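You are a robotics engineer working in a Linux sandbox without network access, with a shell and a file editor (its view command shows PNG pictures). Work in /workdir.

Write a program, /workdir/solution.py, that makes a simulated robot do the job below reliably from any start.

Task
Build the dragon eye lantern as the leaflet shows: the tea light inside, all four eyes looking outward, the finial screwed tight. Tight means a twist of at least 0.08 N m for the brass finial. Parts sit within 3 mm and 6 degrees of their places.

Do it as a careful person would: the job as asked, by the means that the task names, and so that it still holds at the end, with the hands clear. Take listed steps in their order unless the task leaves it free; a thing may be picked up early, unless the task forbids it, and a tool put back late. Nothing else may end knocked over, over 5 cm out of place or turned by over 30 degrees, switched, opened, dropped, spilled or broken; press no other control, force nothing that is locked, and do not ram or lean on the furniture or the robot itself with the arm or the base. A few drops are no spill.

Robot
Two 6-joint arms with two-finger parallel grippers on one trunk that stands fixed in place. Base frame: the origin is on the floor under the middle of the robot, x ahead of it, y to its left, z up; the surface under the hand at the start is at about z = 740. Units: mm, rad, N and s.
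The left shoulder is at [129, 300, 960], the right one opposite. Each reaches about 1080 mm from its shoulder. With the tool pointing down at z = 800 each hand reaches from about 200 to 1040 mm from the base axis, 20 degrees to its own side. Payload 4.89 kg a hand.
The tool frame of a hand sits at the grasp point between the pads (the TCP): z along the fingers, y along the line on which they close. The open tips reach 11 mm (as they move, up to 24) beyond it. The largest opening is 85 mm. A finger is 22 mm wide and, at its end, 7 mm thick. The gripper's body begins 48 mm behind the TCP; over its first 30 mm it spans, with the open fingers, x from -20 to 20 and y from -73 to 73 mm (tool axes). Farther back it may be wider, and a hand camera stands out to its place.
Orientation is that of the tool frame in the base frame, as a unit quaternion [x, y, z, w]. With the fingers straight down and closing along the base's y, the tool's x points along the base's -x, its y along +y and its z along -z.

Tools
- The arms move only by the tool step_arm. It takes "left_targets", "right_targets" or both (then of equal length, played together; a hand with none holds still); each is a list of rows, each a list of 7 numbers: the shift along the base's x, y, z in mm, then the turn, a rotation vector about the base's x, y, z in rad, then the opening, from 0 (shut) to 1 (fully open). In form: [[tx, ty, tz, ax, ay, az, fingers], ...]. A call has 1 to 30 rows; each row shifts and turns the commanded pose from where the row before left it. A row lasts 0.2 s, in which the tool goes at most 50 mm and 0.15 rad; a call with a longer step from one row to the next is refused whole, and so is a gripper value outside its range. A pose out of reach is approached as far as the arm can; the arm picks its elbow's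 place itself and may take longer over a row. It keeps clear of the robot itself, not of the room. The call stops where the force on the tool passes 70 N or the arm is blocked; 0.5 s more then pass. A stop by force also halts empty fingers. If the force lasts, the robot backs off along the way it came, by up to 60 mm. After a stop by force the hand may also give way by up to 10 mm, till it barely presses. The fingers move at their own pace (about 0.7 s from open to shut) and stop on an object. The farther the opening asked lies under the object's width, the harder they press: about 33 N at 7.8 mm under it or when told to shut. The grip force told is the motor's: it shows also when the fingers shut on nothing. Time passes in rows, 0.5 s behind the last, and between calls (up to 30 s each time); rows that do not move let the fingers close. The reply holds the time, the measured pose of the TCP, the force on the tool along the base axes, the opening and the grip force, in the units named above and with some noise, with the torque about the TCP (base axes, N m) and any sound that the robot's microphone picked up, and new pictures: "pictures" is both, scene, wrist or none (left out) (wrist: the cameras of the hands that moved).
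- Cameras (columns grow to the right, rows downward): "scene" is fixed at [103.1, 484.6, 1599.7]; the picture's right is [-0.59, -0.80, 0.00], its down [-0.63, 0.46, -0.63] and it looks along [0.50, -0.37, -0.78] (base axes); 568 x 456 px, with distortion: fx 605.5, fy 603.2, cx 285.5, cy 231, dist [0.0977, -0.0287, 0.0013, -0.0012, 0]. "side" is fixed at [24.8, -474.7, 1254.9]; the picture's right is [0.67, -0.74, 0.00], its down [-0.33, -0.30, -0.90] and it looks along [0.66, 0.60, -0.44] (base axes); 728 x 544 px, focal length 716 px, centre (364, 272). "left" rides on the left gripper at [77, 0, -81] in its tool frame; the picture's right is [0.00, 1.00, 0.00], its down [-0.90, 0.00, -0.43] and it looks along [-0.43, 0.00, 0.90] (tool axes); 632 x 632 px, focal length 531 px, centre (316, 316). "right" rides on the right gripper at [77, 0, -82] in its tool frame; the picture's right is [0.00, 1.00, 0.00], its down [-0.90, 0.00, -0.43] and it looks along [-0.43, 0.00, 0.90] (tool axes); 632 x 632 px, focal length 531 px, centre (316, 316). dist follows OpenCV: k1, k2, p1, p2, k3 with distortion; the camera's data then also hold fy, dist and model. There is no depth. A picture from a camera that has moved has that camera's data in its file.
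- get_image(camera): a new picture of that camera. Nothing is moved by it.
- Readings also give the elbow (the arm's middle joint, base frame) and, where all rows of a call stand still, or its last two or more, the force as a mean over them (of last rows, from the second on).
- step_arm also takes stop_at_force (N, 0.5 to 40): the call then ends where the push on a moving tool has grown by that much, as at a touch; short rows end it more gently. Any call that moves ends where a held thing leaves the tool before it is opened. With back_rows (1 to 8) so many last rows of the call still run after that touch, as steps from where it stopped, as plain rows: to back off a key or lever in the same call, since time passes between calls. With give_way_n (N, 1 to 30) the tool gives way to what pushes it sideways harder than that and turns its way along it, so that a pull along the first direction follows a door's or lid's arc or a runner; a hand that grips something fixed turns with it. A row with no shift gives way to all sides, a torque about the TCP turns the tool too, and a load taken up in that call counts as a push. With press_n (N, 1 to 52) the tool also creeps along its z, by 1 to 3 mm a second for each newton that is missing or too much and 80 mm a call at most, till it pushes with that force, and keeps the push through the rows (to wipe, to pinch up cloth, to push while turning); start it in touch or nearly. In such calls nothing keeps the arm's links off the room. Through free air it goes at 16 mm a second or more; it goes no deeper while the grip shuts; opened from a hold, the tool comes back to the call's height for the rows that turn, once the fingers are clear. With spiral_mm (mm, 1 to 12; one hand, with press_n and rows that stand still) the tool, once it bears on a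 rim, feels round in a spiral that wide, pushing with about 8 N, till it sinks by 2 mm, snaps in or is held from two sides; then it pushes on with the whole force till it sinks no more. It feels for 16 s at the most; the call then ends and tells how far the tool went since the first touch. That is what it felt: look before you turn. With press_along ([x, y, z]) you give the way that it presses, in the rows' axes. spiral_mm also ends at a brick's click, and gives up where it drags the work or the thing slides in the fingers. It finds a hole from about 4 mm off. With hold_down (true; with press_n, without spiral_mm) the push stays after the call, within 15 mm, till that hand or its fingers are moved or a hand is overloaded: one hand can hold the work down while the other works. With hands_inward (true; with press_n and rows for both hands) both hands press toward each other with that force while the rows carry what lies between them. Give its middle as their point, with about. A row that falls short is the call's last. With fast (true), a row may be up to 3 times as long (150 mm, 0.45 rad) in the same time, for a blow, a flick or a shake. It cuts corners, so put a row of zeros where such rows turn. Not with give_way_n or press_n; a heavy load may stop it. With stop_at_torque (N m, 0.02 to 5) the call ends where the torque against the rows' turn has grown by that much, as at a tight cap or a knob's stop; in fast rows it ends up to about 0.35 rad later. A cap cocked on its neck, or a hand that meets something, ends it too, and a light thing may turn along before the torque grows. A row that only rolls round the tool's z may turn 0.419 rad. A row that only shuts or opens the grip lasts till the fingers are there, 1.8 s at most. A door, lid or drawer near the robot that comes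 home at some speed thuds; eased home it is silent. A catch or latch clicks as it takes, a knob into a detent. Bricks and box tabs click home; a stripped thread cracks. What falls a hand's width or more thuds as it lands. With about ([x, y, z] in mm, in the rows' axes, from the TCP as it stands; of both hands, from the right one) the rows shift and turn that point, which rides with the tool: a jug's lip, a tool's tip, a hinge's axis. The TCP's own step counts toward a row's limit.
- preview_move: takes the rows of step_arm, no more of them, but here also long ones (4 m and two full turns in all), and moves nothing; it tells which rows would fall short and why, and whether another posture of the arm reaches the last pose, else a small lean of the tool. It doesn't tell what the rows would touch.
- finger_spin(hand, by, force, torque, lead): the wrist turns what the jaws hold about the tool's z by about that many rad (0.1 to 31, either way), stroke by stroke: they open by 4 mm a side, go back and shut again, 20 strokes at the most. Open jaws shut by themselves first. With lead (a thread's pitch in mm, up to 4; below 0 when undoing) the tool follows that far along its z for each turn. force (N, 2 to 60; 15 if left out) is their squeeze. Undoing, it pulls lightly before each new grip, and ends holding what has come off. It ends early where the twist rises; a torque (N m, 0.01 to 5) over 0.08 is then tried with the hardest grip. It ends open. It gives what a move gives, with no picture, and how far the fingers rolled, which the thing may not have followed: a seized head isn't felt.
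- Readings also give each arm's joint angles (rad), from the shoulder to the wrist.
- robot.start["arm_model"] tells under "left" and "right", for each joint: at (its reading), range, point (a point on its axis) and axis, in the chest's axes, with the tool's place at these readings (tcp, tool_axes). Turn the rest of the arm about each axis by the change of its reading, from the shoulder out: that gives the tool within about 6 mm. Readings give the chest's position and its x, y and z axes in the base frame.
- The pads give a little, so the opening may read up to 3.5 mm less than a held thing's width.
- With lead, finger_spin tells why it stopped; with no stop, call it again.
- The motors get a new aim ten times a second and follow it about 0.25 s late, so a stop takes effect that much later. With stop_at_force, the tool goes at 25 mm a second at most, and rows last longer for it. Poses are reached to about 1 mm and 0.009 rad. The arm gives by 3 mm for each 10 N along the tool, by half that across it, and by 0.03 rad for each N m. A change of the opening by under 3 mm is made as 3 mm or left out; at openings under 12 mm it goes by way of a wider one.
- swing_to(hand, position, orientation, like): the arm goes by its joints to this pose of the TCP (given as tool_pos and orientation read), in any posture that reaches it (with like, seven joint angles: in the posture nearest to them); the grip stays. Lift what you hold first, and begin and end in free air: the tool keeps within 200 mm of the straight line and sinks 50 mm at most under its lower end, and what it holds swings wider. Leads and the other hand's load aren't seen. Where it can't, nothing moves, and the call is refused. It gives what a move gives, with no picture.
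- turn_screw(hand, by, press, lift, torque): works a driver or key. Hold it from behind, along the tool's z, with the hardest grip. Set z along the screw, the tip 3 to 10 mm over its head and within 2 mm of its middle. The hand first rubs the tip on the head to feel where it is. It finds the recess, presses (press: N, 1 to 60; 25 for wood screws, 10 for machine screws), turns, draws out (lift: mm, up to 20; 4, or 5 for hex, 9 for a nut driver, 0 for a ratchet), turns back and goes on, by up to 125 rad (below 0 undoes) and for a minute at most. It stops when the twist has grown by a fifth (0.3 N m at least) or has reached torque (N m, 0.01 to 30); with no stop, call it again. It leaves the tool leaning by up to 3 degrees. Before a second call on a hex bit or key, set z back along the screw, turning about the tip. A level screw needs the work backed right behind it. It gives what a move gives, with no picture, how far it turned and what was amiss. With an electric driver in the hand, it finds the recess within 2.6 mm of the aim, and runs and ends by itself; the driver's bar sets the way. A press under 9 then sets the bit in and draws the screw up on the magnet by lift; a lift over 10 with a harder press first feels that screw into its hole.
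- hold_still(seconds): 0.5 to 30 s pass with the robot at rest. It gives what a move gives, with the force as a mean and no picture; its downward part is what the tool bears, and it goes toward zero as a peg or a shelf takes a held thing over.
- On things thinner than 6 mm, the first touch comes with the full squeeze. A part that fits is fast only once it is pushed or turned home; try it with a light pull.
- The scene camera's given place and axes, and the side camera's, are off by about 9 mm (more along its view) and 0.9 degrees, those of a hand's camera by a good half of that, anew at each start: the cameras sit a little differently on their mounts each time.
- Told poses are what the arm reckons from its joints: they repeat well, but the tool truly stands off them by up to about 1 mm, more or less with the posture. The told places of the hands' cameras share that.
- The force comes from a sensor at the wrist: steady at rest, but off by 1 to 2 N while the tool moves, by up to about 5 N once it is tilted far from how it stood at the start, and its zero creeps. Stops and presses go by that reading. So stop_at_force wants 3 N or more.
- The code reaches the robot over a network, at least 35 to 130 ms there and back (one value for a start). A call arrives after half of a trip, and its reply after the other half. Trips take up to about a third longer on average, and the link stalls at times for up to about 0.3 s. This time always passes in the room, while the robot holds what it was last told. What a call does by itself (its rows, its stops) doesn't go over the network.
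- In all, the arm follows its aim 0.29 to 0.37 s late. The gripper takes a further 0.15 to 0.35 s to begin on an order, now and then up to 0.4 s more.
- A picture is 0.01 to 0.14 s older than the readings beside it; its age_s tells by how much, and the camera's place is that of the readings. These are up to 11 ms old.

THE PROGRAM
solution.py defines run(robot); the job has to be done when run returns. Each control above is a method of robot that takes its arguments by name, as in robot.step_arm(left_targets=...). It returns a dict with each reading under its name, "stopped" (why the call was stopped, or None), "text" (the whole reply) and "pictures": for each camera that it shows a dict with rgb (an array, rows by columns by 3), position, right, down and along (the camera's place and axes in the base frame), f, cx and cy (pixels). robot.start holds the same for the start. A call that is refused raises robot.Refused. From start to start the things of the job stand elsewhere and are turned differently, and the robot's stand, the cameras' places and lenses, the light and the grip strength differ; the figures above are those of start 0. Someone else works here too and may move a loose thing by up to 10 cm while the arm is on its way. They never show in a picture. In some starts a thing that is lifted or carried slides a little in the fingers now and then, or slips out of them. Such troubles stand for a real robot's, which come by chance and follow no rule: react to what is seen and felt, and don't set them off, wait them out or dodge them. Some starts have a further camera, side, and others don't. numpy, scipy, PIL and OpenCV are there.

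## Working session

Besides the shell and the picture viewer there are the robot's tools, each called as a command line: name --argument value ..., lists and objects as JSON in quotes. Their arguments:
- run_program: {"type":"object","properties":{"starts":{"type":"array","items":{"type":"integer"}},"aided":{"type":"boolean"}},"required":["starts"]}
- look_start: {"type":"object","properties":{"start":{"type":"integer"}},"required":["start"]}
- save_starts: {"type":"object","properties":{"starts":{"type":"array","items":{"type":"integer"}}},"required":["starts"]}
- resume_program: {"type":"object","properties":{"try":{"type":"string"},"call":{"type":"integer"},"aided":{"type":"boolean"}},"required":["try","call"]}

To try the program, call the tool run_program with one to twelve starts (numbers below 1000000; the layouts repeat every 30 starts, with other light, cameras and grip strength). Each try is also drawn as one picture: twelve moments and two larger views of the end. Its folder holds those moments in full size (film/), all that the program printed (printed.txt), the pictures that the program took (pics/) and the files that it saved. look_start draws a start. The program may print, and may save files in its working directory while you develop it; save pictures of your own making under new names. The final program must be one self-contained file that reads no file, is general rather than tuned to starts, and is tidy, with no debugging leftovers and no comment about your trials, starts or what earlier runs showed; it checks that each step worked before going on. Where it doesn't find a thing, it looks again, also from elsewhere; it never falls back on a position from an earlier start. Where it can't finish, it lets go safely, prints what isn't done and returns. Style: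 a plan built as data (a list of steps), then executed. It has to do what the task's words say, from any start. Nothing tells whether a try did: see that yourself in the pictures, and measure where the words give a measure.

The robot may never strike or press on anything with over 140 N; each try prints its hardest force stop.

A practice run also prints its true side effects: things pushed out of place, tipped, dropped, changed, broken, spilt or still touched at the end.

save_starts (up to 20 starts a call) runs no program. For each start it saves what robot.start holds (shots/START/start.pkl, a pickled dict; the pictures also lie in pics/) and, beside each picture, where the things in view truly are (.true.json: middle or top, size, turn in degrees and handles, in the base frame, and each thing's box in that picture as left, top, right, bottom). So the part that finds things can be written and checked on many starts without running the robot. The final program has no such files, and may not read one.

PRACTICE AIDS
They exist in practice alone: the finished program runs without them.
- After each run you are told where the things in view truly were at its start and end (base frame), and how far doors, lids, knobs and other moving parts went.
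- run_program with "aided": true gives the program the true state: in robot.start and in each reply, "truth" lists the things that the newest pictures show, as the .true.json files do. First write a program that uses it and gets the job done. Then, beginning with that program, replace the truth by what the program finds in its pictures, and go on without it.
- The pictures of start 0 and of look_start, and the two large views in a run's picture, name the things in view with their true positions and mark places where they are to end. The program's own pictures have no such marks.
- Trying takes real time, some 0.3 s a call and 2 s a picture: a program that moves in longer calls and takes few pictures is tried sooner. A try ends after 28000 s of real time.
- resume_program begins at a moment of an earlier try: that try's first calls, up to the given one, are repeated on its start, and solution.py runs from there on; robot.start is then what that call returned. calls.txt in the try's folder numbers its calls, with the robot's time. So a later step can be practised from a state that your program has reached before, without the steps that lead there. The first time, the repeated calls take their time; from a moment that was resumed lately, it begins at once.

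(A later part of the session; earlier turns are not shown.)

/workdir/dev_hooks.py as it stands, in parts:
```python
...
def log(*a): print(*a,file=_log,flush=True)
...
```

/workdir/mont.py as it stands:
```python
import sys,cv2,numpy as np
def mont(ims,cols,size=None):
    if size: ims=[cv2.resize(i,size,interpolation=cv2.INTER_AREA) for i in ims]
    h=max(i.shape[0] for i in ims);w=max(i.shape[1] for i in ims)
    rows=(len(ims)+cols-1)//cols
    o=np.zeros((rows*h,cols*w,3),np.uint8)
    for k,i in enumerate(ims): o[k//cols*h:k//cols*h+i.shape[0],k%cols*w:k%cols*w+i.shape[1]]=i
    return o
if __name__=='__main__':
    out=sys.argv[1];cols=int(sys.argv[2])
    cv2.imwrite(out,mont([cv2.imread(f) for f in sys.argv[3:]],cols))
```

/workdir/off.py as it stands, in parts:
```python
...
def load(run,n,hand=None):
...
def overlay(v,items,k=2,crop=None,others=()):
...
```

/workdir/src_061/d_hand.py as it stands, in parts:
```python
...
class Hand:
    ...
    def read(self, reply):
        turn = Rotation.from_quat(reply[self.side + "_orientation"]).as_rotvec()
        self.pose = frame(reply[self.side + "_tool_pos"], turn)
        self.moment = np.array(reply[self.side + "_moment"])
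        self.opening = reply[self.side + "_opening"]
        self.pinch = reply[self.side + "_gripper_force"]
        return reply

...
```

run_program --starts '[123,129,140,141,142,143,144,145]' --aided true

```text
start 123: the program ran to its end; ended at 1409 s after 563 calls; force stops 0; side effects: lantern finial on the floor; picture: runs/062_start123/film.png
truly, at the start (base frame, mm): lantern base middle [595.0, 206.0, 754.0], turned 68.0 degrees; electric tea light middle [774.0, 55.0, 761.0], turned 93.0 degrees; grooved post middle [548.0, 9.0, 802.0], turned -86.0 degrees; eye pane middle [541.0, 363.0, 793.0], turned -93.0 degrees; grooved post middle [596.0, 13.0, 802.0], turned -86.0 degrees; eye pane middle [591.0, 360.0, 793.0], turned -93.0 degrees; grooved post middle [644.0, 16.0, 802.0], turned -86.0 degrees; eye pane middle [641.0, 357.0, 793.0], turned -93.0 degrees; grooved post middle [692.0, 19.0, 802.0], turned -86.0 degrees; eye pane middle [691.0, 354.0, 793.0], turned -93.0 degrees; lantern roof middle [608.0, -148.0, 772.0], turned -155.0 degrees; brass finial middle [684.0, 475.0, 755.0], turned 95.0 degrees; post holder middle [620.0, 14.0, 753.0], turned -86.0 degrees; pane holder middle [621.0, 358.0, 753.0], turned -93.0 degrees; spacer pillar middle [580.0, -315.0, 776.0], turned -90.0 degrees; nylon bush middle [528.0, -306.0, 761.0], turned -90.0 degrees
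truly, at the end (base frame, mm): lantern base middle [595.0, 206.0, 754.0], turned 68.0 degrees; grooved post middle [618.0, 151.0, 802.0], turned -112.0 degrees; grooved post middle [540.0, 183.0, 802.0], turned -112.0 degrees; eye pane middle [578.0, 164.0, 809.0], turned -22.0 degrees; grooved post middle [649.0, 229.0, 802.0], turned 158.0 degrees; eye pane middle [552.0, 223.0, 809.0], turned -112.0 degrees; grooved post middle [571.0, 260.0, 802.0], turned -112.0 degrees; eye pane middle [637.0, 189.0, 809.0], turned 68.0 degrees; lantern roof middle [595.0, 205.0, 877.0], turned -112.0 degrees; thick washer middle [528.0, -444.0, 759.0], turned -90.0 degrees; post holder middle [620.0, 14.0, 753.0], turned -86.0 degrees; thick washer middle [528.0, -398.0, 759.0], turned -90.0 degrees; centring pin middle [580.0, -435.0, 768.0], turned -90.0 degrees; bridge bar middle [475.0, -620.0, 744.0], turned -88.0 degrees; nylon bush middle [528.0, -352.0, 761.0], turned -90.0 degrees; spacer pillar middle [580.0, -375.0, 776.0], turned -90.0 degrees
(test drop of the tea light)
Trouble: the tea light slipped out of the fingers.
(test drop of the post)
Trouble: the post slipped out of the fingers.
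(test drop of the pane)
Trouble: the pane slipped out of the fingers.
Trouble: the pane is not where it should be.
Trouble: the pane is not where it should be.
Trouble: the pane is not where it should be.
Trouble: the pane is not where it should be.
Trouble: the pane is not where it should be.
Trouble: the pane is not where it should be.
(test drop of the finial)
Trouble: the finial slipped out of the fingers.
Trouble: the finial is nowhere to be seen.
Trouble: the finial is nowhere to be seen.
Trouble: the finial is nowhere to be seen.
Trouble: the finial is nowhere to be seen.
Trouble: the finial is nowhere to be seen.
Trouble: the finial is nowhere to be seen.
Trouble: the finial is nowhere to be seen.
Not done: finial

start 129: the program ran to its end; ended at 976 s after 493 calls; force stops 0; side effects: none; picture: runs/062_start129/film.png
truly, at the start (base frame, mm): lantern base middle [481.0, 170.0, 754.0], turned -66.0 degrees; electric tea light middle [452.0, 0.0, 761.0], turned -98.0 degrees; grooved post middle [528.0, 18.0, 802.0], turned -91.0 degrees; eye pane middle [503.0, 422.0, 793.0], turned -110.0 degrees; grooved post middle [576.0, 18.0, 802.0], turned -91.0 degrees; eye pane middle [550.0, 404.0, 793.0], turned -110.0 degrees; grooved post middle [624.0, 17.0, 802.0], turned -91.0 degrees; eye pane middle [596.0, 387.0, 793.0], turned -110.0 degrees; grooved post middle [672.0, 17.0, 802.0], turned -91.0 degrees; eye pane middle [643.0, 369.0, 793.0], turned -110.0 degrees; lantern roof middle [708.0, -144.0, 772.0], turned -33.0 degrees; brass finial middle [638.0, 255.0, 755.0], turned -45.0 degrees; post holder middle [600.0, 18.0, 753.0], turned -91.0 degrees; pane holder middle [578.0, 394.0, 753.0], turned -110.0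 degrees; spacer pillar middle [530.0, -315.0, 776.0], turned -90.0 degrees; nylon bush middle [478.0, -306.0, 761.0], turned -90.0 degrees
truly, at the end (base frame, mm): lantern base middle [481.0, 169.0, 754.0], turned -69.0 degrees; grooved post middle [536.0, 145.0, 802.0], turned -69.0 degrees; eye pane middle [498.0, 127.0, 809.0], turned 21.0 degrees; grooved post middle [457.0, 115.0, 802.0], turned -159.0 degrees; lantern roof middle [482.0, 170.0, 876.0], turned 21.0 degrees; brass finial middle [482.0, 170.0, 914.0], turned -50.0 degrees; post holder middle [600.0, 18.0, 753.0], turned -91.0 degrees; thick washer middle [478.0, -444.0, 759.0], turned -90.0 degrees; thick washer middle [478.0, -398.0, 759.0], turned -90.0 degrees; centring pin middle [530.0, -435.0, 768.0], turned -90.0 degrees; nylon bush middle [478.0, -352.0, 761.0], turned -90.0 degrees; spacer pillar middle [530.0, -375.0, 776.0], turned -90.0 degrees; pane holder middle [578.0, 394.0, 753.0], turned -110.0 degrees; bridge bar middle [425.0, -620.0, 744.0], turned -88.0 degrees; nylon bush middle [478.0, -306.0, 761.0], turned -90.0 degrees; spacer pillar middle [530.0, -315.0, 776.0], turned -90.0 degrees
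(test drop of the post)
Trouble: the post slipped out of the fingers.
(test drop of the roof)
Trouble: the roof slipped out of the fingers.
(test drop of the finial)
Trouble: the finial slipped out of the fingers.
The lantern is built; the finial took a twist of 0.18 N m.

start 140: the program ran to its end; ended at 1325 s after 617 calls; force stops 0; side effects: none; picture: runs/062_start140/film.png
truly, at the start (base frame, mm): lantern base middle [718.0, 175.0, 754.0], turned -86.0 degrees; electric tea light middle [569.0, -194.0, 761.0], turned 12.0 degrees; grooved post middle [503.0, 62.0, 802.0], turned -94.0 degrees; eye pane middle [600.0, 341.0, 793.0], turned -96.0 degrees; grooved post middle [551.0, 59.0, 802.0], turned -94.0 degrees; eye pane middle [649.0, 336.0, 793.0], turned -96.0 degrees; grooved post middle [599.0, 55.0, 802.0], turned -94.0 degrees; eye pane middle [699.0, 331.0, 793.0], turned -96.0 degrees; grooved post middle [647.0, 52.0, 802.0], turned -94.0 degrees; eye pane middle [749.0, 326.0, 793.0], turned -96.0 degrees; lantern roof middle [568.0, -50.0, 772.0], turned -5.0 degrees; brass finial middle [609.0, 138.0, 755.0], turned -117.0 degrees; post holder middle [575.0, 57.0, 753.0], turned -94.0 degrees; pane holder middle [680.0, 333.0, 753.0], turned -96.0 degrees; nylon bush middle [578.0, -356.0, 761.0], turned -90.0 degrees; spacer pillar middle [630.0, -365.0, 776.0], turned -90.0 degrees
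truly, at the end (base frame, mm): lantern base middle [718.0, 175.0, 754.0], turned -86.0 degrees; grooved post middle [674.0, 215.0, 802.0], turned -87.0 degrees; eye pane middle [721.0, 130.0, 809.0], turned 3.0 degrees; grooved post middle [763.0, 136.0, 802.0], turned -87.0 degrees; grooved post middle [679.0, 131.0, 802.0], turned -87.0 degrees; eye pane middle [673.0, 173.0, 810.0], turned -86.0 degrees; lantern roof middle [719.0, 175.0, 877.0], turned 2.0 degrees; brass finial middle [719.0, 175.0, 914.0], turned -87.0 degrees; leaflet middle [942.0, 204.0, 873.0], turned -102.0 degrees; pane holder middle [678.0, 333.0, 753.0], turned -96.0 degrees; post holder middle [575.0, 57.0, 753.0], turned -94.0 degrees; thick washer middle [578.0, -494.0, 759.0], turned -90.0 degrees; thick washer middle [578.0, -448.0, 759.0], turned -90.0 degrees; nylon bush middle [578.0, -402.0, 761.0], turned -90.0 degrees; nylon bush middle [578.0, -356.0, 761.0], turned -90.0 degrees; centring pin middle [630.0, -485.0, 768.0], turned -90.0 degrees
(test drop of the tea light)
Trouble: the tea light slipped out of the fingers.
(test drop of the post)
Trouble: the post slipped out of the fingers.
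(test drop of the pane)
Trouble: the pane slipped out of the fingers.
Trouble: the pane slipped out of the fingers.
(test drop of the roof)
Trouble: the roof slipped out of the fingers.
Trouble: the finial slipped out of the fingers.
Trouble: the finial slipped out of the fingers.
(test drop of the finial)
Trouble: the finial slipped out of the fingers.
The lantern is built; the finial took a twist of 0.20 N m.

start 141: the program ran to its end; ended at 1565 s after 426 calls; force stops 0; side effects: none; picture: runs/062_start141/film.png
truly, at the start (base frame, mm): lantern base middle [543.0, 145.0, 754.0], turned 179.0 degrees; electric tea light middle [419.0, 136.0, 761.0], turned -47.0 degrees; grooved post middle [425.0, 44.0, 802.0], turned -90.0 degrees; eye pane middle [501.0, 296.0, 793.0], turned -68.0 degrees; grooved post middle [473.0, 43.0, 802.0], turned -90.0 degrees; eye pane middle [547.0, 316.0, 793.0], turned -68.0 degrees; grooved post middle [521.0, 43.0, 802.0], turned -90.0 degrees; eye pane middle [593.0, 335.0, 793.0], turned -68.0 degrees; grooved post middle [569.0, 43.0, 802.0], turned -90.0 degrees; eye pane middle [639.0, 354.0, 793.0], turned -68.0 degrees; lantern roof middle [482.0, -69.0, 772.0], turned 19.0 degrees; brass finial middle [400.0, 479.0, 755.0], turned 136.0 degrees; post holder middle [497.0, 43.0, 753.0], turned -90.0 degrees; pane holder middle [575.0, 327.0, 753.0], turned -68.0 degrees; leaflet middle [885.0, 52.0, 873.0], turned -81.0 degrees; spacer pillar middle [530.0, -315.0, 776.0], turned -90.0 degrees
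truly, at the end (base frame, mm): lantern base middle [543.0, 145.0, 754.0], turned 179.0 degrees; electric tea light middle [542.0, 145.0, 773.0], turned -62.0 degrees; grooved post middle [586.0, 186.0, 802.0], turned -91.0 degrees; eye pane middle [501.0, 296.0, 793.0], turned -68.0 degrees; grooved post middle [502.0, 188.0, 802.0], turned -91.0 degrees; eye pane middle [547.0, 316.0, 793.0], turned -68.0 degrees; grooved post middle [500.0, 104.0, 802.0], turned -91.0 degrees; eye pane middle [593.0, 335.0, 793.0], turned -68.0 degrees; grooved post middle [573.0, 115.0, 776.0], turned 5.0 degrees; eye pane middle [639.0, 354.0, 793.0], turned -68.0 degrees; lantern roof middle [482.0, -69.0, 772.0], turned 19.0 degrees; brass finial middle [400.0, 479.0, 755.0], turned 136.0 degrees; post holder middle [497.0, 43.0, 753.0], turned -90.0 degrees; pane holder middle [575.0, 327.0, 753.0], turned -68.0 degrees; thick washer middle [478.0, -444.0, 759.0], turned -90.0 degrees; thick washer middle [478.0, -398.0, 759.0], turned -90.0 degrees
(test drop of the tea light)
Trouble: the tea light slipped out of the fingers.
(test drop of the post)
Trouble: the post slipped out of the fingers.
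Trouble: the post is nowhere to be seen.
Trouble: the post is nowhere to be seen.
Trouble: the post is nowhere to be seen.
Trouble: the post is nowhere to be seen.
Trouble: the post is nowhere to be seen.
Trouble: the post is nowhere to be seen.
Trouble: the post is not where it should be.
Not done: post, pane, roof, finial

start 142: the program ran to its end; ended at 1061 s after 513 calls; force stops 0; side effects: none; picture: runs/062_start142/film.png
truly, at the start (base frame, mm): lantern base middle [561.0, 130.0, 754.0], turned -106.0 degrees; electric tea light middle [514.0, -23.0, 761.0], turned 128.0 degrees; grooved post middle [593.0, -17.0, 802.0], turned -82.0 degrees; eye pane middle [558.0, 313.0, 793.0], turned -79.0 degrees; grooved post middle [640.0, -11.0, 802.0], turned -82.0 degrees; eye pane middle [607.0, 322.0, 793.0], turned -79.0 degrees; grooved post middle [688.0, -5.0, 802.0], turned -82.0 degrees; eye pane middle [656.0, 332.0, 793.0], turned -79.0 degrees; grooved post middle [735.0, 2.0, 802.0], turned -82.0 degrees; eye pane middle [705.0, 342.0, 793.0], turned -79.0 degrees; lantern roof middle [638.0, -182.0, 772.0], turned 96.0 degrees; brass finial middle [774.0, 171.0, 755.0], turned -61.0 degrees; post holder middle [664.0, -8.0, 753.0], turned -82.0 degrees; pane holder middle [637.0, 328.0, 753.0], turned -79.0 degrees; spacer pillar middle [580.0, -365.0, 776.0], turned -90.0 degrees; nylon bush middle [528.0, -356.0, 761.0], turned -90.0 degrees
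truly, at the end (base frame, mm): lantern base middle [561.0, 129.0, 754.0], turned -108.0 degrees; grooved post middle [613.0, 157.0, 802.0], turned -107.0 degrees; eye pane middle [547.0, 86.0, 809.0], turned -17.0 degrees; grooved post middle [588.0, 77.0, 802.0], turned -108.0 degrees; grooved post middle [508.0, 102.0, 802.0], turned -107.0 degrees; eye pane middle [604.0, 115.0, 809.0], turned 73.0 degrees; lantern roof middle [561.0, 129.0, 877.0], turned 72.0 degrees; brass finial middle [561.0, 129.0, 914.0], turned -71.0 degrees; post holder middle [664.0, -8.0, 753.0], turned -82.0 degrees; pane holder middle [637.0, 328.0, 753.0], turned -79.0 degrees; thick washer middle [528.0, -494.0, 759.0], turned -90.0 degrees; thick washer middle [528.0, -448.0, 759.0], turned -90.0 degrees; nylon bush middle [528.0, -402.0, 761.0], turned -90.0 degrees; centring pin middle [580.0, -485.0, 768.0], turned -90.0 degrees; spacer pillar middle [580.0, -425.0, 776.0], turned -90.0 degrees; nylon bush middle [528.0, -356.0, 761.0], turned -90.0 degrees
(test drop of the tea light)
Trouble: the tea light slipped out of the fingers.
(test drop of the post)
Trouble: the post slipped out of the fingers.
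(test drop of the pane)
Trouble: the pane slipped out of the fingers.
Trouble: the pane is not where it should be.
(test drop of the roof)
Trouble: the roof slipped out of the fingers.
(test drop of the finial)
Trouble: the finial slipped out of the fingers.
The lantern is built; the finial took a twist of 0.17 N m.

start 143: the program ran to its end; ended at 951 s after 393 calls; force stops 0; side effects: none; picture: runs/062_start143/film.png
truly, at the start (base frame, mm): lantern base middle [702.0, 233.0, 754.0], turned -82.0 degrees; electric tea light middle [590.0, -81.0, 761.0], turned 156.0 degrees; grooved post middle [507.0, 109.0, 802.0], turned -92.0 degrees; eye pane middle [619.0, 369.0, 793.0], turned -78.0 degrees; grooved post middle [555.0, 107.0, 802.0], turned -92.0 degrees; eye pane middle [668.0, 380.0, 793.0], turned -78.0 degrees; grooved post middle [603.0, 105.0, 802.0], turned -92.0 degrees; eye pane middle [717.0, 390.0, 793.0], turned -78.0 degrees; grooved post middle [651.0, 103.0, 802.0], turned -92.0 degrees; eye pane middle [766.0, 400.0, 793.0], turned -78.0 degrees; lantern roof middle [715.0, -32.0, 772.0], turned 40.0 degrees; brass finial middle [530.0, 402.0, 755.0], turned 2.0 degrees; pane holder middle [698.0, 386.0, 753.0], turned -78.0 degrees; post holder middle [579.0, 106.0, 753.0], turned -92.0 degrees; nylon bush middle [578.0, -256.0, 761.0], turned -90.0 degrees; spacer pillar middle [630.0, -265.0, 776.0], turned -90.0 degrees
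truly, at the end (base frame, mm): lantern base middle [702.0, 233.0, 754.0], turned -82.0 degrees; electric tea light middle [701.0, 233.0, 773.0], turned -30.0 degrees; grooved post middle [737.0, 280.0, 802.0], turned -82.0 degrees; eye pane middle [594.0, 360.0, 746.0], turned -168.0 degrees; grooved post middle [654.0, 268.0, 802.0], turned -82.0 degrees; eye pane middle [679.0, 381.0, 793.0], turned -78.0 degrees; grooved post middle [749.0, 197.0, 802.0], turned -82.0 degrees; eye pane middle [728.0, 392.0, 793.0], turned -78.0 degrees; grooved post middle [666.0, 185.0, 802.0], turned 8.0 degrees; eye pane middle [776.0, 402.0, 793.0], turned -78.0 degrees; lantern roof middle [715.0, -32.0, 772.0], turned 40.0 degrees; brass finial middle [530.0, 401.0, 755.0], turned 0.0 degrees; pane holder middle [710.0, 388.0, 753.0], turned -78.0 degrees; post holder middle [579.0, 106.0, 753.0], turned -92.0 degrees; bridge bar middle [525.0, -570.0, 744.0], turned -88.0 degrees; leaflet middle [925.0, 125.0, 873.0], turned -89.0 degrees
(test drop of the tea light)
Trouble: the tea light slipped out of the fingers.
(test drop of the post)
Trouble: the post slipped out of the fingers.
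(test drop of the pane)
Trouble: the pane slipped out of the fingers.
Trouble: the pane slipped out of the fingers.
Trouble: the pane slipped out of the fingers.
Trouble: the pane slipped out of the fingers.
Trouble: the pane slipped out of the fingers.
Trouble: the pane slipped out of the fingers.
Trouble: the pane slipped out of the fingers.
Trouble: the pane slipped out of the fingers.
Not done: pane, roof, finial

start 144: the program ran to its end; ended at 856 s after 466 calls; force stops 0; side effects: none; picture: runs/062_start144/film.png
truly, at the start (base frame, mm): lantern base middle [409.0, 126.0, 754.0], turned 72.0 degrees; electric tea light middle [743.0, -130.0, 761.0], turned 144.0 degrees; grooved post middle [344.0, -17.0, 802.0], turned -94.0 degrees; eye pane middle [392.0, 303.0, 793.0], turned -87.0 degrees; grooved post middle [392.0, -21.0, 802.0], turned -94.0 degrees; eye pane middle [442.0, 305.0, 793.0], turned -87.0 degrees; grooved post middle [440.0, -24.0, 802.0], turned -94.0 degrees; eye pane middle [492.0, 307.0, 793.0], turned -87.0 degrees; grooved post middle [488.0, -28.0, 802.0], turned -94.0 degrees; eye pane middle [542.0, 310.0, 793.0], turned -87.0 degrees; lantern roof middle [448.0, -223.0, 772.0], turned -2.0 degrees; brass finial middle [572.0, 208.0, 755.0], turned -174.0 degrees; pane holder middle [473.0, 306.0, 753.0], turned -87.0 degrees; post holder middle [416.0, -22.0, 753.0], turned -94.0 degrees; leaflet middle [837.0, 189.0, 873.0], turned -98.0 degrees
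truly, at the end (base frame, mm): lantern base middle [409.0, 126.0, 754.0], turned 72.0 degrees; grooved post middle [383.0, 179.0, 802.0], turned -109.0 degrees; eye pane middle [395.0, 83.0, 809.0], turned -18.0 degrees; grooved post middle [356.0, 100.0, 802.0], turned -108.0 degrees; grooved post middle [436.0, 73.0, 802.0], turned -108.0 degrees; eye pane middle [366.0, 141.0, 809.0], turned -109.0 degrees; lantern roof middle [409.0, 126.0, 877.0], turned 72.0 degrees; brass finial middle [409.0, 126.0, 914.0], turned 117.0 degrees; post holder middle [416.0, -22.0, 753.0], turned -94.0 degrees; thick washer middle [428.0, -494.0, 759.0], turned -90.0 degrees; centring pin middle [480.0, -485.0, 768.0], turned -90.0 degrees; thick washer middle [428.0, -448.0, 759.0], turned -90.0 degrees; spacer pillar middle [480.0, -425.0, 776.0], turned -90.0 degrees; nylon bush middle [428.0, -402.0, 761.0], turned -90.0 degrees; pane holder middle [472.0, 306.0, 753.0], turned -87.0 degrees; spacer pillar middle [480.0, -365.0, 776.0], turned -90.0 degrees
(test drop of the post)
Trouble: the post slipped out of the fingers.
(test drop of the roof)
Trouble: the roof slipped out of the fingers.
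(test drop of the finial)
Trouble: the finial slipped out of the fingers.
The lantern is built; the finial took a twist of 0.22 N m.

start 145: the program ran to its end; ended at 1008 s after 477 calls; force stops 0; side effects: none; picture: runs/062_start145/film.png
truly, at the start (base frame, mm): lantern base middle [649.0, 182.0, 754.0], turned -176.0 degrees; electric tea light middle [522.0, -162.0, 761.0], turned 54.0 degrees; grooved post middle [442.0, 31.0, 802.0], turned -80.0 degrees; eye pane middle [533.0, 361.0, 793.0], turned -100.0 degrees; grooved post middle [489.0, 39.0, 802.0], turned -80.0 degrees; eye pane middle [582.0, 352.0, 793.0], turned -100.0 degrees; grooved post middle [536.0, 47.0, 802.0], turned -80.0 degrees; eye pane middle [631.0, 342.0, 793.0], turned -100.0 degrees; grooved post middle [584.0, 55.0, 802.0], turned -80.0 degrees; eye pane middle [680.0, 333.0, 793.0], turned -100.0 degrees; lantern roof middle [679.0, -127.0, 772.0], turned -4.0 degrees; brass finial middle [470.0, 245.0, 755.0], turned 150.0 degrees; post holder middle [513.0, 43.0, 753.0], turned -80.0 degrees; pane holder middle [612.0, 346.0, 753.0], turned -100.0 degrees; spacer pillar middle [580.0, -315.0, 776.0], turned -90.0 degrees; nylon bush middle [528.0, -306.0, 761.0], turned -90.0 degrees
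truly, at the end (base frame, mm): lantern base middle [649.0, 182.0, 754.0], turned -176.0 degrees; grooved post middle [604.0, 221.0, 802.0], turned -86.0 degrees; eye pane middle [652.0, 136.0, 809.0], turned 4.0 degrees; grooved post middle [694.0, 143.0, 802.0], turned -86.0 degrees; grooved post middle [611.0, 137.0, 802.0], turned -86.0 degrees; eye pane middle [604.0, 179.0, 809.0], turned -86.0 degrees; lantern roof middle [649.0, 181.0, 877.0], turned 4.0 degrees; brass finial middle [649.0, 181.0, 914.0], turned 148.0 degrees; pane holder middle [612.0, 346.0, 753.0], turned -100.0 degrees; post holder middle [513.0, 43.0, 753.0], turned -80.0 degrees; leaflet middle [921.0, 77.0, 873.0], turned -103.0 degrees; thick washer middle [528.0, -444.0, 759.0], turned -90.0 degrees; thick washer middle [528.0, -398.0, 759.0], turned -90.0 degrees; centring pin middle [580.0, -435.0, 768.0], turned -90.0 degrees; bridge bar middle [475.0, -620.0, 744.0], turned -88.0 degrees; nylon bush middle [528.0, -352.0, 761.0], turned -90.0 degrees
(test drop of the tea light)
Trouble: the tea light slipped out of the fingers.
(test drop of the post)
Trouble: the post slipped out of the fingers.
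(test drop of the pane)
Trouble: the pane slipped out of the fingers.
(test drop of the roof)
Trouble: the roof slipped out of the fingers.
The lantern is built; the finial took a twist of 0.21 N m.
```

```bash
cd /workdir; cp solution_046.py solution.py; export OMP_NUM_THREADS=1; grep -n -A34 "DROP pane" runs/062_start143/log.txt | cut -c1-210; grep -c . runs/062_start143/log.txt; grep -E "^PICK|grip |TROUBLE" runs/062_start143/log.txt | tail -32 | cut -c1-200
```

```text
268:DROP pane at 0.53 [668.1  298.92 868.78] rot [  2.49  -2.13 -78.1 ]
269-  grip 14 call 266 t=501.6 p=[663.6 297.6 956.2] F=[-0.4 -0.1 -0.4] M=[ 0.   -0.03 -0.04] w=14.1 gf=0.1 stop=None ['heard: thud']
270-  grip 0.0 call 268 t=504.6 p=[663.6 297.7 956.2] F=[-0.3  0.2 -0.6] M=[-0.04 -0.03 -0.05] w=0.0 gf=26.9 stop=None []
271-TROUBLE the pane slipped out of the fingers n159 e0.95 t0.97 c0.98
272-  grip 12 call 270 t=507.4 p=[663.6 297.6 956.2] F=[-0.4  0.1  0.1] M=[-0.04 -0.02 -0.03] w=12.2 gf=0.2 stop=None []
273-FIND pane
274-  look 58 call 273 t=512.4 at [589.83 297.64 993.82] rot [ 0.09 -0.12 -0.01]
275-  look 59 call 275 t=515.8 at [ 676.61  327.46 1029.97] rot [-15.17  22.13  67.72]
276-  look 60 call 277 t=520.8 at [ 673.84  268.61 1029.83] rot [ 15.09  22.26 -67.43]
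277-    seated pane False None
278-    candidates pane ['1.11 [573. 378. 740.] 0', '1.11 [573. 378. 740.] 0', '1.09 [577. 374. 740.] 0', '1.06 [578. 377. 740.] 0']
279-    candidates pane ['2.89 [573. 400. 753.] 96', '2.86 [574. 400. 751.] 89', '2.81 [587. 318. 738.] 72', '2.79 [586. 319. 739.] 68']
280-    candidates pane ['2.85 [574. 399. 751.] 89', '2.72 [575. 400. 749.] 83', '2.57 [546. 350. 749.] 63', '2.55 [546. 350. 748.] 63']
281-    candidates pane ['2.20 [555. 347. 781.] 57', '2.20 [554. 349. 782.] 57', '2.09 [554. 349. 783.] 58', '1.96 [554. 348. 779.] 73']
282-    candidates pane ['1.13 [598. 384. 825.] 59', '0.97 [580. 349. 831.] 33', '0.95 [639. 353. 847.] 36', '0.89 [588. 348. 850.] 34']
283-    fit pane n452 e0.72 t0.69 c0.99 [-0.01  0.02 -0.12] [-0.21 -0.21 -0.01]
284-    spot pane True n452 e0.72 t0.69 c0.99 [573.2  399.49 750.6 ] rot [93.44 -0.79 14.73]
285-== call 277 t=520.8 cpu=165
286-PICK pane [573.2  399.49 750.6 ] rot [93.44 -0.79 14.73] grip [-0.    9.77 41.4 ] rot [-69.28 -69.28 -69.28]
287-  look 61 call 279 t=554.2 at [576.57 358.32 893.4 ] rot [ 10.74  -4.25 -80.95]
288-    fit pane n201 e0.96 t0.98 c1.00 [-0.16  1.21 -0.67] [-2.33 -2.04 -0.25]
289-  look 62 call 282 t=561.4 at [575.47 360.43 789.77] rot [ 10.14  -8.03 -80.59]
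290-    fit pane n315 e0.97 t0.98 c1.00 [-0.13  0.01 -0.16] [-0.14  0.13 -0.09]
291-  grip 65.6 call 286 t=568.3 p=[576.1 359.6 765.9] F=[ 0.3 -0.1  1.7] M=[ 0.04 -0.02 -0.02] w=65.9 gf=0.4 stop=row 2 : the held thing left the tool []
292-TROUBLE the pane slipped out of the fingers n315 e0.97 t0.98 c1.00
293-  grip 82.6 call 287 t=569.8 p=[576.1 359.6 765.9] F=[ 0.5 -0.2  0.1] M=[ 0.04  0.11 -0.04] w=83.2 gf=0.0 stop=None []
294-FIND pane
295-  look 63 call 290 t=576.8 at [505.63 359.71 993.24] rot [-0.22  0.09  0.15]
296-  look 64 call 292 t=580.2 at [ 592.65  389.43 1028.99] rot [-15.08  21.93  67.36]
297-  look 65 call 294 t=585.3 at [ 589.79  330.67 1029.14] rot [ 15.23  21.93 -67.69]
298-    seated pane False None
299-    candidates pane ['0.00 [628. 374. 740.] 0', '0.00 [625. 374. 740.] 0', '0.00 [617. 373. 740.] 0', '0.00 [621. 376. 740.] 0']
300-    candidates pane ['2.93 [577. 400. 750.] 89', '2.87 [578. 401. 753.] 89', '2.81 [577. 401. 754.] 90', '2.66 [594. 321. 748.] 79']
301-    candidates pane ['2.84 [577. 400. 755.] 93', '2.81 [577. 400. 758.] 91', '2.79 [577. 400. 749.] 86', '2.63 [577. 398. 748.] 70']
302-    candidates pane ['2.10 [552. 355. 778.] 48', '2.08 [576. 397. 807.] 111', '2.06 [579. 400. 801.] 104', '1.84 [589. 323. 780.] 54']
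420
  grip 14 call 266 t=501.6 p=[663.6 297.6 956.2] F=[-0.4 -0.1 -0.4] M=[ 0.   -0.03 -0.04] w=14.1 gf=0.1 stop=None ['heard: thud']
  grip 0.0 call 268 t=504.6 p=[663.6 297.7 956.2] F=[-0.3  0.2 -0.6] M=[-0.04 -0.03 -0.05] w=0.0 gf=26.9 stop=None []
TROUBLE the pane slipped out of the fingers n159 e0.95 t0.97 c0.98
  grip 12 call 270 t=507.4 p=[663.6 297.6 956.2] F=[-0.4  0.1  0.1] M=[-0.04 -0.02 -0.03] w=12.2 gf=0.2 stop=None []
PICK pane [573.2  399.49 750.6 ] rot [93.44 -0.79 14.73] grip [-0.    9.77 41.4 ] rot [-69.28 -69.28 -69.28]
  grip 65.6 call 286 t=568.3 p=[576.1 359.6 765.9] F=[ 0.3 -0.1  1.7] M=[ 0.04 -0.02 -0.02] w=65.9 gf=0.4 stop=row 2 : the held thing left the tool []
TROUBLE the pane slipped out of the fingers n315 e0.97 t0.98 c1.00
  grip 82.6 call 287 t=569.8 p=[576.1 359.6 765.9] F=[ 0.5 -0.2  0.1] M=[ 0.04  0.11 -0.04] w=83.2 gf=0.0 stop=None []
PICK pane [577.08 399.62 748.25] rot [89.63 -2.69 20.15] grip [-0.    9.77 41.4 ] rot [-69.28 -69.28 -69.28]
  grip 65.6 call 303 t=631.5 p=[581.1 359.1 768.7] F=[-1.3 -0.3  7.6] M=[ 0.02  0.11 -0.04] w=66.6 gf=1.7 stop=None []
TROUBLE the pane slipped out of the fingers n297 e0.97 t0.98 c0.99
  grip 82.6 call 304 t=633.4 p=[581.  359.2 768.9] F=[ 0.4 -0.4  0.2] M=[ 0.06  0.09 -0.02] w=82.9 gf=0.1 stop=None []
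PICK pane [577.6  399.49 748.53] rot [89.5  -2.53 20.05] grip [ 0.    9.77 41.4 ] rot [-69.28  69.28  69.28]
  grip 65.6 call 320 t=694.0 p=[582.2 359.2 768.7] F=[-2.2 -1.1  7.6] M=[ 0.07  0.2  -0.03] w=66.6 gf=1.9 stop=None []
TROUBLE the pane slipped out of the fingers n301 e0.93 t0.95 c1.00
  grip 82.6 call 321 t=696.0 p=[582.2 359.2 768.9] F=[ 0.7 -0.1  0.5] M=[ 0.02  0.16 -0.03] w=82.9 gf=0.1 stop=None []
PICK pane [594.09 318.2  750.04] rot [-28.13 123.2  124.69] grip [-0.    9.77 41.4 ] rot [-69.28 -69.28 -69.28]
  grip 65.6 call 337 t=756.7 p=[583.1 359.1 768.5] F=[-1.5 -1.   7.3] M=[ 0.07  0.26 -0.03] w=66.6 gf=1.7 stop=None []
TROUBLE the pane slipped out of the fingers n302 e0.98 t0.98 c1.00
  grip 82.6 call 338 t=758.6 p=[583.1 359.  767.9] F=[ 0.2 -0.2  0.5] M=[ 0.01  0.08 -0.04] w=82.9 gf=0.0 stop=None []
PICK pane [579.54 399.6  748.68] rot [89.43 -1.77 19.59] grip [-0.    9.77 41.4 ] rot [-69.28 -69.28 -69.28]
  grip 65.6 call 354 t=819.0 p=[584.4 359.3 768.7] F=[-0.9 -0.4  5.7] M=[ 0.01  0.24 -0.04] w=66.6 gf=1.2 stop=None []
TROUBLE the pane slipped out of the fingers n301 e0.94 t0.97 c0.99
  grip 82.6 call 355 t=821.0 p=[584.4 359.3 768.9] F=[0.6 0.2 0.1] M=[-0.03  0.14 -0.06] w=82.9 gf=0.0 stop=None []
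PICK pane [580.56 400.08 748.87] rot [90.01 -0.97 18.86] grip [-0.    9.77 41.4 ] rot [-69.28 -69.28 -69.28]
  grip 65.6 call 371 t=882.8 p=[584.  358.9 769.2] F=[0.  0.1 2.2] M=[-0.02  0.19 -0.03] w=63.4 gf=0.8 stop=row 2 : the held thing left the tool []
TROUBLE the pane slipped out of the fingers n299 e0.95 t0.97 c1.00
  grip 82.6 call 372 t=884.3 p=[584.1 358.9 768. ] F=[0.4 0.1 0.1] M=[-0.03  0.1  -0.04] w=83.2 gf=0.1 stop=None []
PICK pane [582.07 400.23 748.76] rot [89.31 -1.43 19.12] grip [-0.    9.77 41.4 ] rot [-69.28 -69.28 -69.28]
  grip 65.6 call 388 t=945.2 p=[585.9 360.2 768.5] F=[ 0.3 -0.5  0.3] M=[ 0.06  0.1  -0.03] w=66.6 gf=0.0 stop=row 1 : the held thing left the tool []
TROUBLE the pane slipped out of the fingers n302 e0.93 t0.97 c1.00
  grip 82.6 call 389 t=946.7 p=[585.9 360.3 768.5] F=[ 0.1 -0.3  0.3] M=[ 0.03  0.06 -0.04] w=83.2 gf=0.1 stop=None []
```

```bash
cd /workdir; grep -n -A30 "DROP post" runs/062_start141/log.txt | cut -c1-210; tail -22 runs/062_start141/log.txt | cut -c1-210
```

```text
199:DROP post at 0.20 [564.87  63.82 868.09] rot [-0.04  0.22 -0.23]
200-  grip 26 call 187 t=350.1 p=[564.9  64.  955.8] F=[ 0.1 -0.4  0.4] M=[0.05 0.02 0.01] w=26.4 gf=0.0 stop=None ['heard: thud']
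201-  grip 7.0 call 189 t=352.8 p=[564.9  63.9 955.8] F=[ 0.2 -0.4  0.4] M=[0.05 0.05 0.  ] w=6.7 gf=0.1 stop=None []
202-TROUBLE the post slipped out of the fingers n266 e0.83 t0.80 c0.99
203-  grip 24 call 191 t=355.5 p=[564.9  63.9 955.8] F=[ 0.1 -0.4  0.3] M=[0.05 0.02 0.  ] w=24.1 gf=0.1 stop=None []
204-FIND post
205-  look 44 call 194 t=358.6 at [491.23  64.92 994.71] rot [-0.01 -0.25 -0.23]
206-  look 45 call 196 t=361.9 at [ 575.93   95.88 1028.88] rot [-14.99  22.22  67.32]
207-  look 46 call 198 t=366.9 at [ 578.34   32.61 1028.97] rot [ 15.04  22.02 -67.59]
208-    seated post False None
209-    candidates post ['0.82 [574.  74. 740.] 0', '0.77 [575.  74. 740.] 0', '0.76 [573.  76. 740.] 0', '0.76 [573.  72. 740.] 0']
210-    candidates post ['1.05 [570.  33. 719.] 28', '1.02 [516.  42. 738.] 9', '0.98 [517.  41. 740.] 9', '0.92 [576.  42. 754.] 29']
211-    candidates post ['0.95 [574.  44. 758.] 29', '0.94 [521.  42. 748.] 8', '0.88 [524.  48. 751.] 4', '0.86 [519.  47. 749.] 7']
212-    candidates post ['0.68 [481.  44. 795.] 15', '0.65 [475.  41. 795.] 19', '0.62 [481.  43. 786.] 13', '0.61 [543.  42. 809.] 27']
213-    candidates post ['1.02 [389.  36. 845.] 34', '0.89 [396.  39. 854.] 32', '0.87 [397.  40. 855.] 32', '0.80 [388.  65. 845.] 34']
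214-    spot post False n494 e0.30 t0.36 c0.68 BAD [564.87  63.82 868.09] rot [-0.04  0.22 -0.23]
215-  look 47 call 200 t=400.6 at [ 450.24  399.89 1079.24] rot [ 0.13  0.03 -0.17]
216-  look 48 call 202 t=403.3 at [ 679.84  400.07 1079.96] rot [0.1  0.16 0.21]
217-  look 49 call 204 t=406.0 at [ 680.04  129.8  1079.95] rot [-0.09  0.02  0.21]
218-  look 50 call 206 t=408.8 at [ 639.41 -110.27 1079.91] rot [ 0.12 -0.02 -0.28]
219-  look 51 call 208 t=411.1 at [ 449.49 -129.81 1079.59] rot [ 0.08 -0.01  0.24]
220-  look 52 call 210 t=413.9 at [ 449.27  129.31 1079.76] rot [ 0.09 -0.14  0.18]
221-    candidates post ['0.80 [ 537. -384.  750.] 37', '0.70 [ 533. -387.  739.] 36', '0.63 [ 533. -382.  744.] 32', '0.48 [482.  43. 748.] 81']
222-  look 53 call 212 t=438.0 at [ 530.9  -328.13 1029.17] rot [-15.01  22.25  67.65]
223-  look 54 call 214 t=442.9 at [ 496.02 -290.65  993.12] rot [  0.2   -0.08 -68.73]
224-  look 55 call 216 t=445.3 at [ 429.49 -295.16  965.23] rot [ -3.44 -11.13 -34.29]
225-    seated post False None
226-    candidates post ['0.84 [ 532. -317.  740.] 0', '0.79 [ 533. -315.  740.] 0', '0.73 [ 530. -315.  740.] 0', '0.71 [ 531. -315.  740.] 0']
227-    candidates post ['1.29 [ 544. -321.  719.] 15', '1.24 [ 538. -324.  720.] 10', '1.23 [ 547. -325.  719.] 19', '1.20 [ 539. -322.  727.] 9']
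228-    candidates post ['0.56 [ 546. -325.  743.] 22', '0.00 [ 664. -188.  772.] 32', '0.00 [ 651. -189.  772.] 32', '0.00 [ 645. -192.  775.] 32']
229-    candidates post ['0.01 [ 380. -190.  826.] 43', '0.00 [ 351. -509.  817.] 32', '0.00 [ 354. -516.  814.] 32', '0.00 [ 358. -521.  814.] 32']
  look 146 call 409 t=1500.0 at [503.3   69.58 993.61] rot [-0.23  0.12 -0.18]
  look 147 call 411 t=1503.3 at [ 587.34   99.71 1029.5 ] rot [-14.93  22.23  67.45]
  look 148 call 413 t=1508.3 at [ 589.48   35.82 1029.47] rot [ 15.2   21.92 -67.85]
    seated post False None
    candidates post ['0.99 [575.  75. 740.] 0', '0.93 [576.  73. 740.] 0', '0.89 [576.  73. 740.] 0', '0.73 [574.  73. 740.] 0']
    candidates post ['1.25 [576.  76. 721.] 3', '1.18 [576.  73. 717.] 2', '0.97 [566.  33. 719.] 32', '0.88 [518.  41. 735.] 7']
    candidates post ['0.84 [521.  46. 756.] 9', '0.84 [574.  42. 758.] 27', '0.80 [521.  45. 751.] 7', '0.78 [577.  42. 756.] 31']
    candidates post ['0.63 [483.  44. 794.] 14', '0.62 [482.  44. 806.] 18', '0.58 [484.  44. 800.] 14', '0.56 [544.  43. 809.] 25']
    candidates post ['0.48 [403.  47. 857.] 32', '0.22 [487.  50. 833.] 74', '0.20 [579.  46. 859.] 35', '0.19 [470.  51. 826.] 46']
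    spot post False n413 e0.34 t0.40 c0.52 BAD [564.87  63.82 868.09] rot [-0.04  0.22 -0.23]
TROUBLE the post is nowhere to be seen n413 e0.34 t0.40 c0.52 BAD
FIND post
  look 149 call 416 t=1542.7 at [490.97  64.74 994.27] rot [ 0.08  0.08 -0.01]
  look 150 call 418 t=1546.1 at [ 575.32   95.6  1030.15] rot [-14.86  22.4   67.6 ]
  look 151 call 420 t=1551.0 at [ 577.98   32.41 1029.99] rot [ 15.26  21.82 -67.4 ]
    seated post True None
== call 420 t=1551.0 cpu=1107
PICK post [474.75  43.77 753.09] rot [-8.55 -5.97 89.43] grip [ 0.    0.   88.41] rot [0. 0. 0.]
  look 152 call 422 t=1562.9 at [460.13  45.54 893.65] rot [-1.87 -9.3  -0.52]
    fit post n257 e0.42 t0.45 c0.53 BAD [-0.02 -1.65  0.38] [-0.97 -0.46  0.14]
TROUBLE the post is not where it should be n257 e0.42 t0.45 c0.53 BAD
JUDGE light 1.1/-0/0, post 0.4/0/0, post 0.4/0/0, post 0.4/0/0, post 31.1/6/90, pane 116.2/113/3, pane 127.8/113/3, pane 154.7/113/3, pane 191.0/113/3, roof 245.8/20/0, inial 396.2/0/0 cpu=1108
```

```bash
cd /workdir; export OMP_NUM_THREADS=1; python - <<'E'
exec(open('off.py').read())
ims=[overlay(load('runs/062_start141',n),[],1) for n in (44,45,46)]+[overlay(load('runs/062_start143',n),[],1) for n in (58,59,62)]
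cv2.imwrite('v/a.png',mont(ims,3))
E
```

```text
(no output)
```

View /workdir/v/a.png

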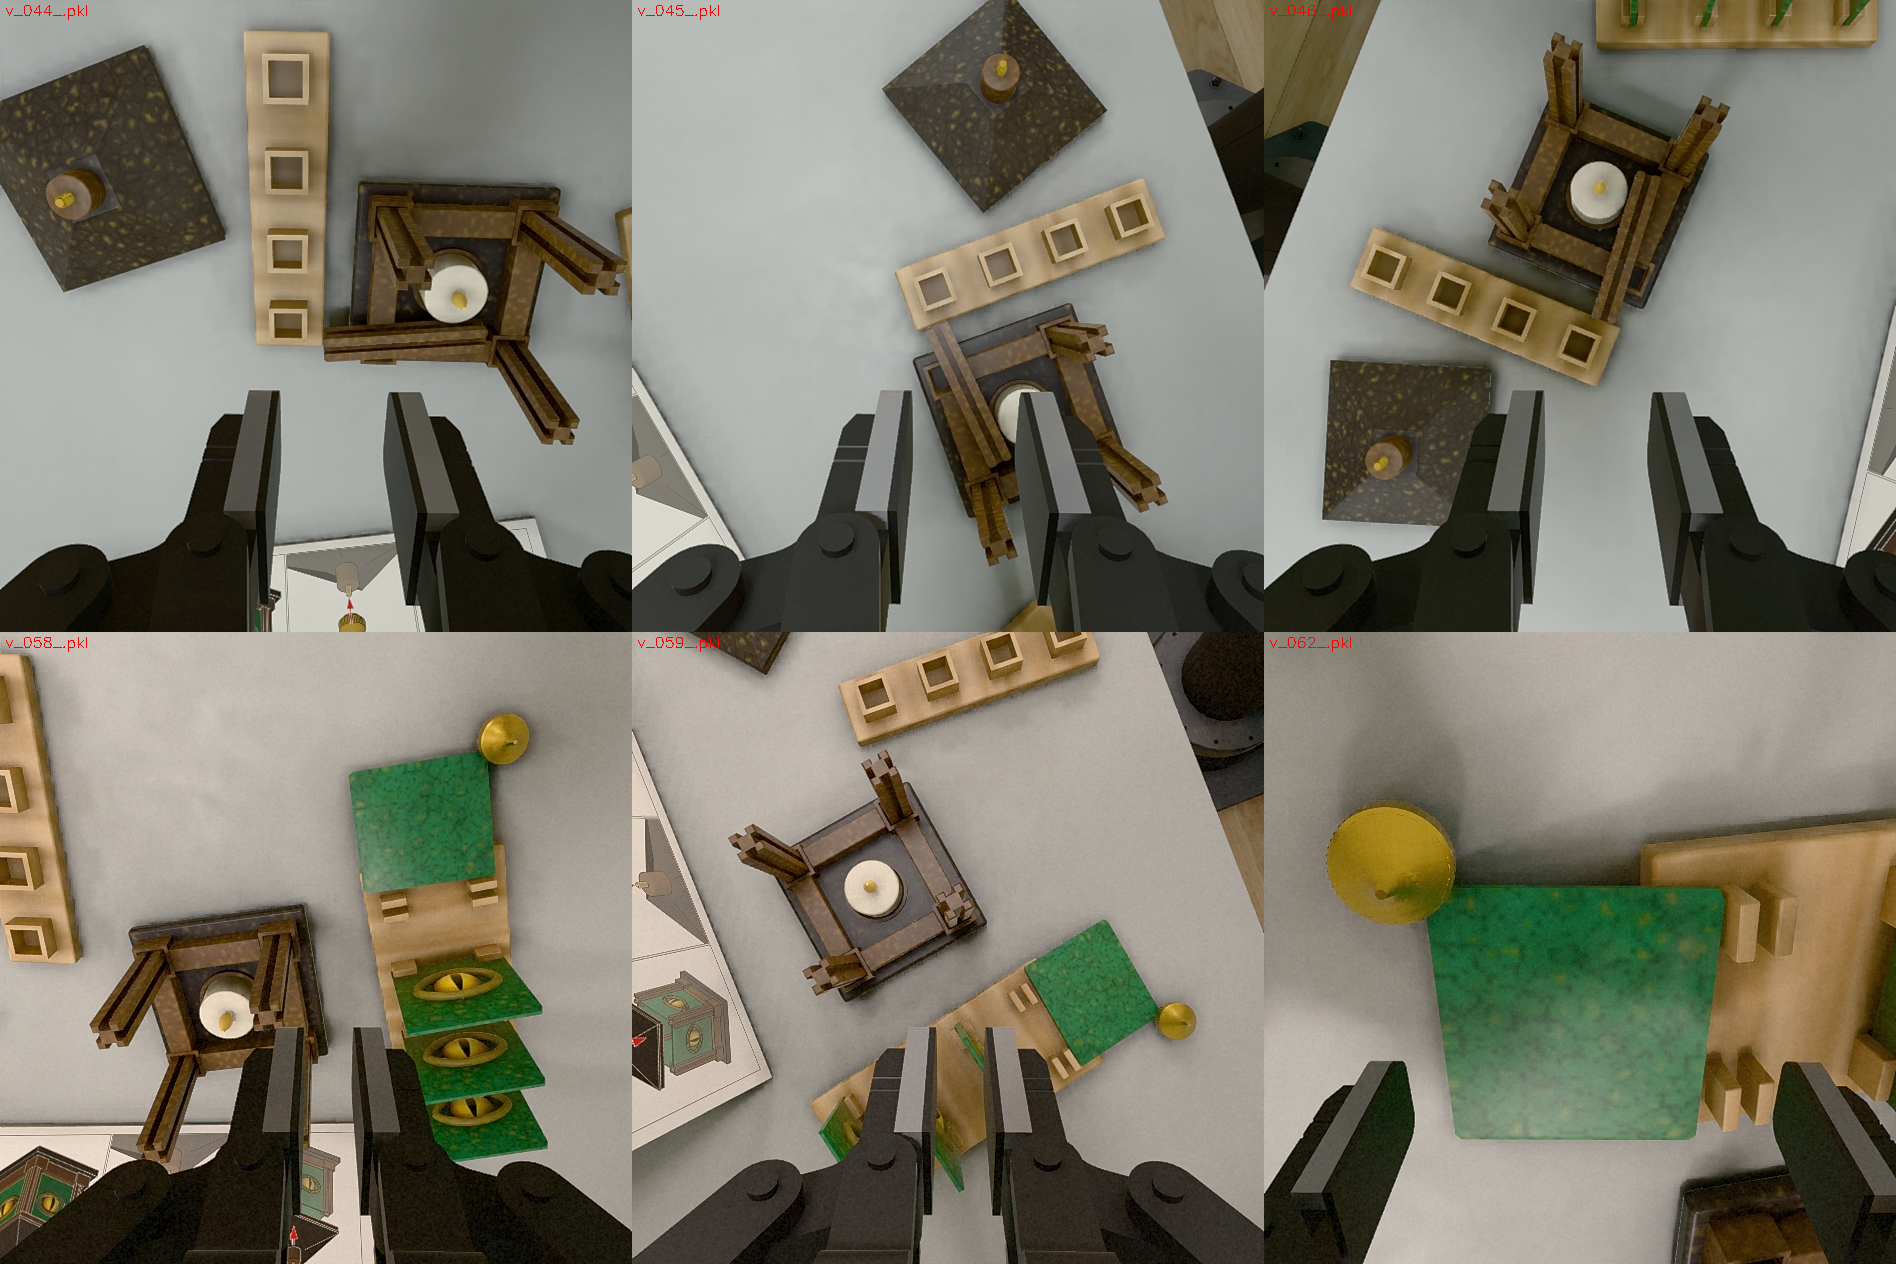

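```bash
cd /workdir; export OMP_NUM_THREADS=1; python - <<'E'
import glob,re,os
seen={}
n=0;ns=0
for f in sorted(glob.glob('runs/0*/log.txt')):
    L=open(f).read().split('\n')
    if any('DROP' in l for l in L) or not any(l.startswith('mount') for l in L): continue
    n+=1;k=[i for i,l in enumerate(L) if 'TROUBLE' in l and 'slipped' in l];ns+=bool(k)
    for i in k[:3]:
        j=max(j for j in range(i) if L[j].startswith(('PICK','PUT','SET')))
        looks=sum(l.startswith('  look') for l in L[j:i])
        sp=next((l for l in L[i:i+40] if ('spot' in l or 'seated' in l) and 'True' in l),'')
        print(f[5:-8],L[i].split()[2],'|',L[j][:4],looks,'|',re.sub(r'F=.*w=','w=',L[i-1].strip())[:100],'|',re.sub(r'n\d+ e.*c\d.\d+','',sp.strip())[:70])
print(n,ns)
E
```

```text
011_start1 the | PICK 2 | grip 0 call 32 t=96.1 p=[508.8 -61.2 770.2] w=33.1 stop=None [] | spot tea light True  [509.48 -58.73 740.05] rot [-0.    0.    0.83]
011_start1 the | PICK 2 | grip 0 call 49 t=129.4 p=[509.4 -59.7 770.4] w=32.8 stop=None [] | spot tea light True  [508.13 -60.81 740.05] rot [-0.    0.   -6.85]
011_start1 the | PICK 2 | grip 0 call 66 t=163.0 p=[509.5 -61.8 771. ] w=32.8 stop=None [] | spot tea light True  [507.95 -62.93 740.04] rot [ 0.   -0.   10.17]
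024_start6 the | PUT 0 | MOVE off [-0.24 -0.18 -1.07] [-0.06 -0.12 -0.09] call 314 t=641.3 p=[497.9 435.9 893. ] w=16.9 gf=0. | spot finial True  [499.02 436.51 739.84] rot [  0.     0.   -11.21]
035_start61 pane | PICK 1 | MOVE off [-0.31  0.31  0.53] [ 0.03 -0.05  0.14] call 201 t=404.6 p=[614.6 330.3 861. ] w=0.0 gf=25. | seated pane True pane holder
038_start71 pane | PICK 1 | MOVE off [-0.13 -0.15  0.05] [-0.09 -0.25 -0.14] call 226 t=444.1 p=[631.  439.2 957.4] w=0.0 gf=21. | seated pane True pane holder
045_start86 roof | PICK 2 | MOVE off [0.11 0.73 0.21] [-0.1  -0.08  0.03] call 252 t=491.1 p=[ 446.3 -234.2  821.2] w=14.9 gf=0. | spot roof True  [ 444.87 -233.6   739.79] rot [ 0.   -0.   76.59]
045_start87 roof | PICK 2 | MOVE off [ 0.28 -0.03  0.41] [-0.19  0.08 -0.11] call 252 t=519.1 p=[ 729.2 -133.9  821.5] w=14.7 gf | spot roof True  [ 728.65 -133.76  739.34] rot [ 0.18 -0.16  6.09]
045_start95 finial | PICK 2 | MOVE off [ 0.33  0.27 -0.68] [-0.   -0.09 -0.17] call 298 t=596.0 p=[390.7 320.1 785.3] w=15.5 gf=0. | spot finial True  [390.6  319.88 740.  ] rot [  0.     0.   -14.64]
047_start96 pane | PICK 1 | MOVE off [-0.03 -0.1  -0.44] [ 0.16 -0.11  0.05] call 202 t=405.8 p=[592.4 318.5 955.8] w=0.0 gf=23. | spot pane True  [582.51 240.58 747.07] rot [83.25 23.69 17.82]
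051_start96 pane | PICK 1 | MOVE off [-0.39 -0.33 -0.88] [ 0.26 -0.05 -0.15] call 205 t=597.5 p=[592.  318.2 955.7] w=0.0 gf=27. | seated pane True pane holder
051_start96 roof | PICK 2 | MOVE off [ 0.3   0.69 -0.25] [-0.15  0.37  0.02] call 291 t=816.4 p=[ 621.  -169.   820.9] w=13.2 gf | spot roof True  [ 620.43 -169.73  739.82] rot [ 0.   -0.   -3.74]
053_start96 post | PICK 1 | grip 7.0 call 35 t=290.3 p=[510.9 -46.9 841.7] w=7.6 gf=0.1 stop=None [] | spot post True  [417.23 -59.17 743.03] rot [46.32 54.26 86.4 ]
061_start130 roof | PICK 2 | MOVE off [-0.09 -0.14 -0.78] [-0.02  0.24 -0.08] call 258 t=453.6 p=[588.  -45.1 928. ] w=13.2 gf=0. | spot roof True  [590.77 -43.76 741.01] rot [  0.06   0.67 -61.44]
95 11
```

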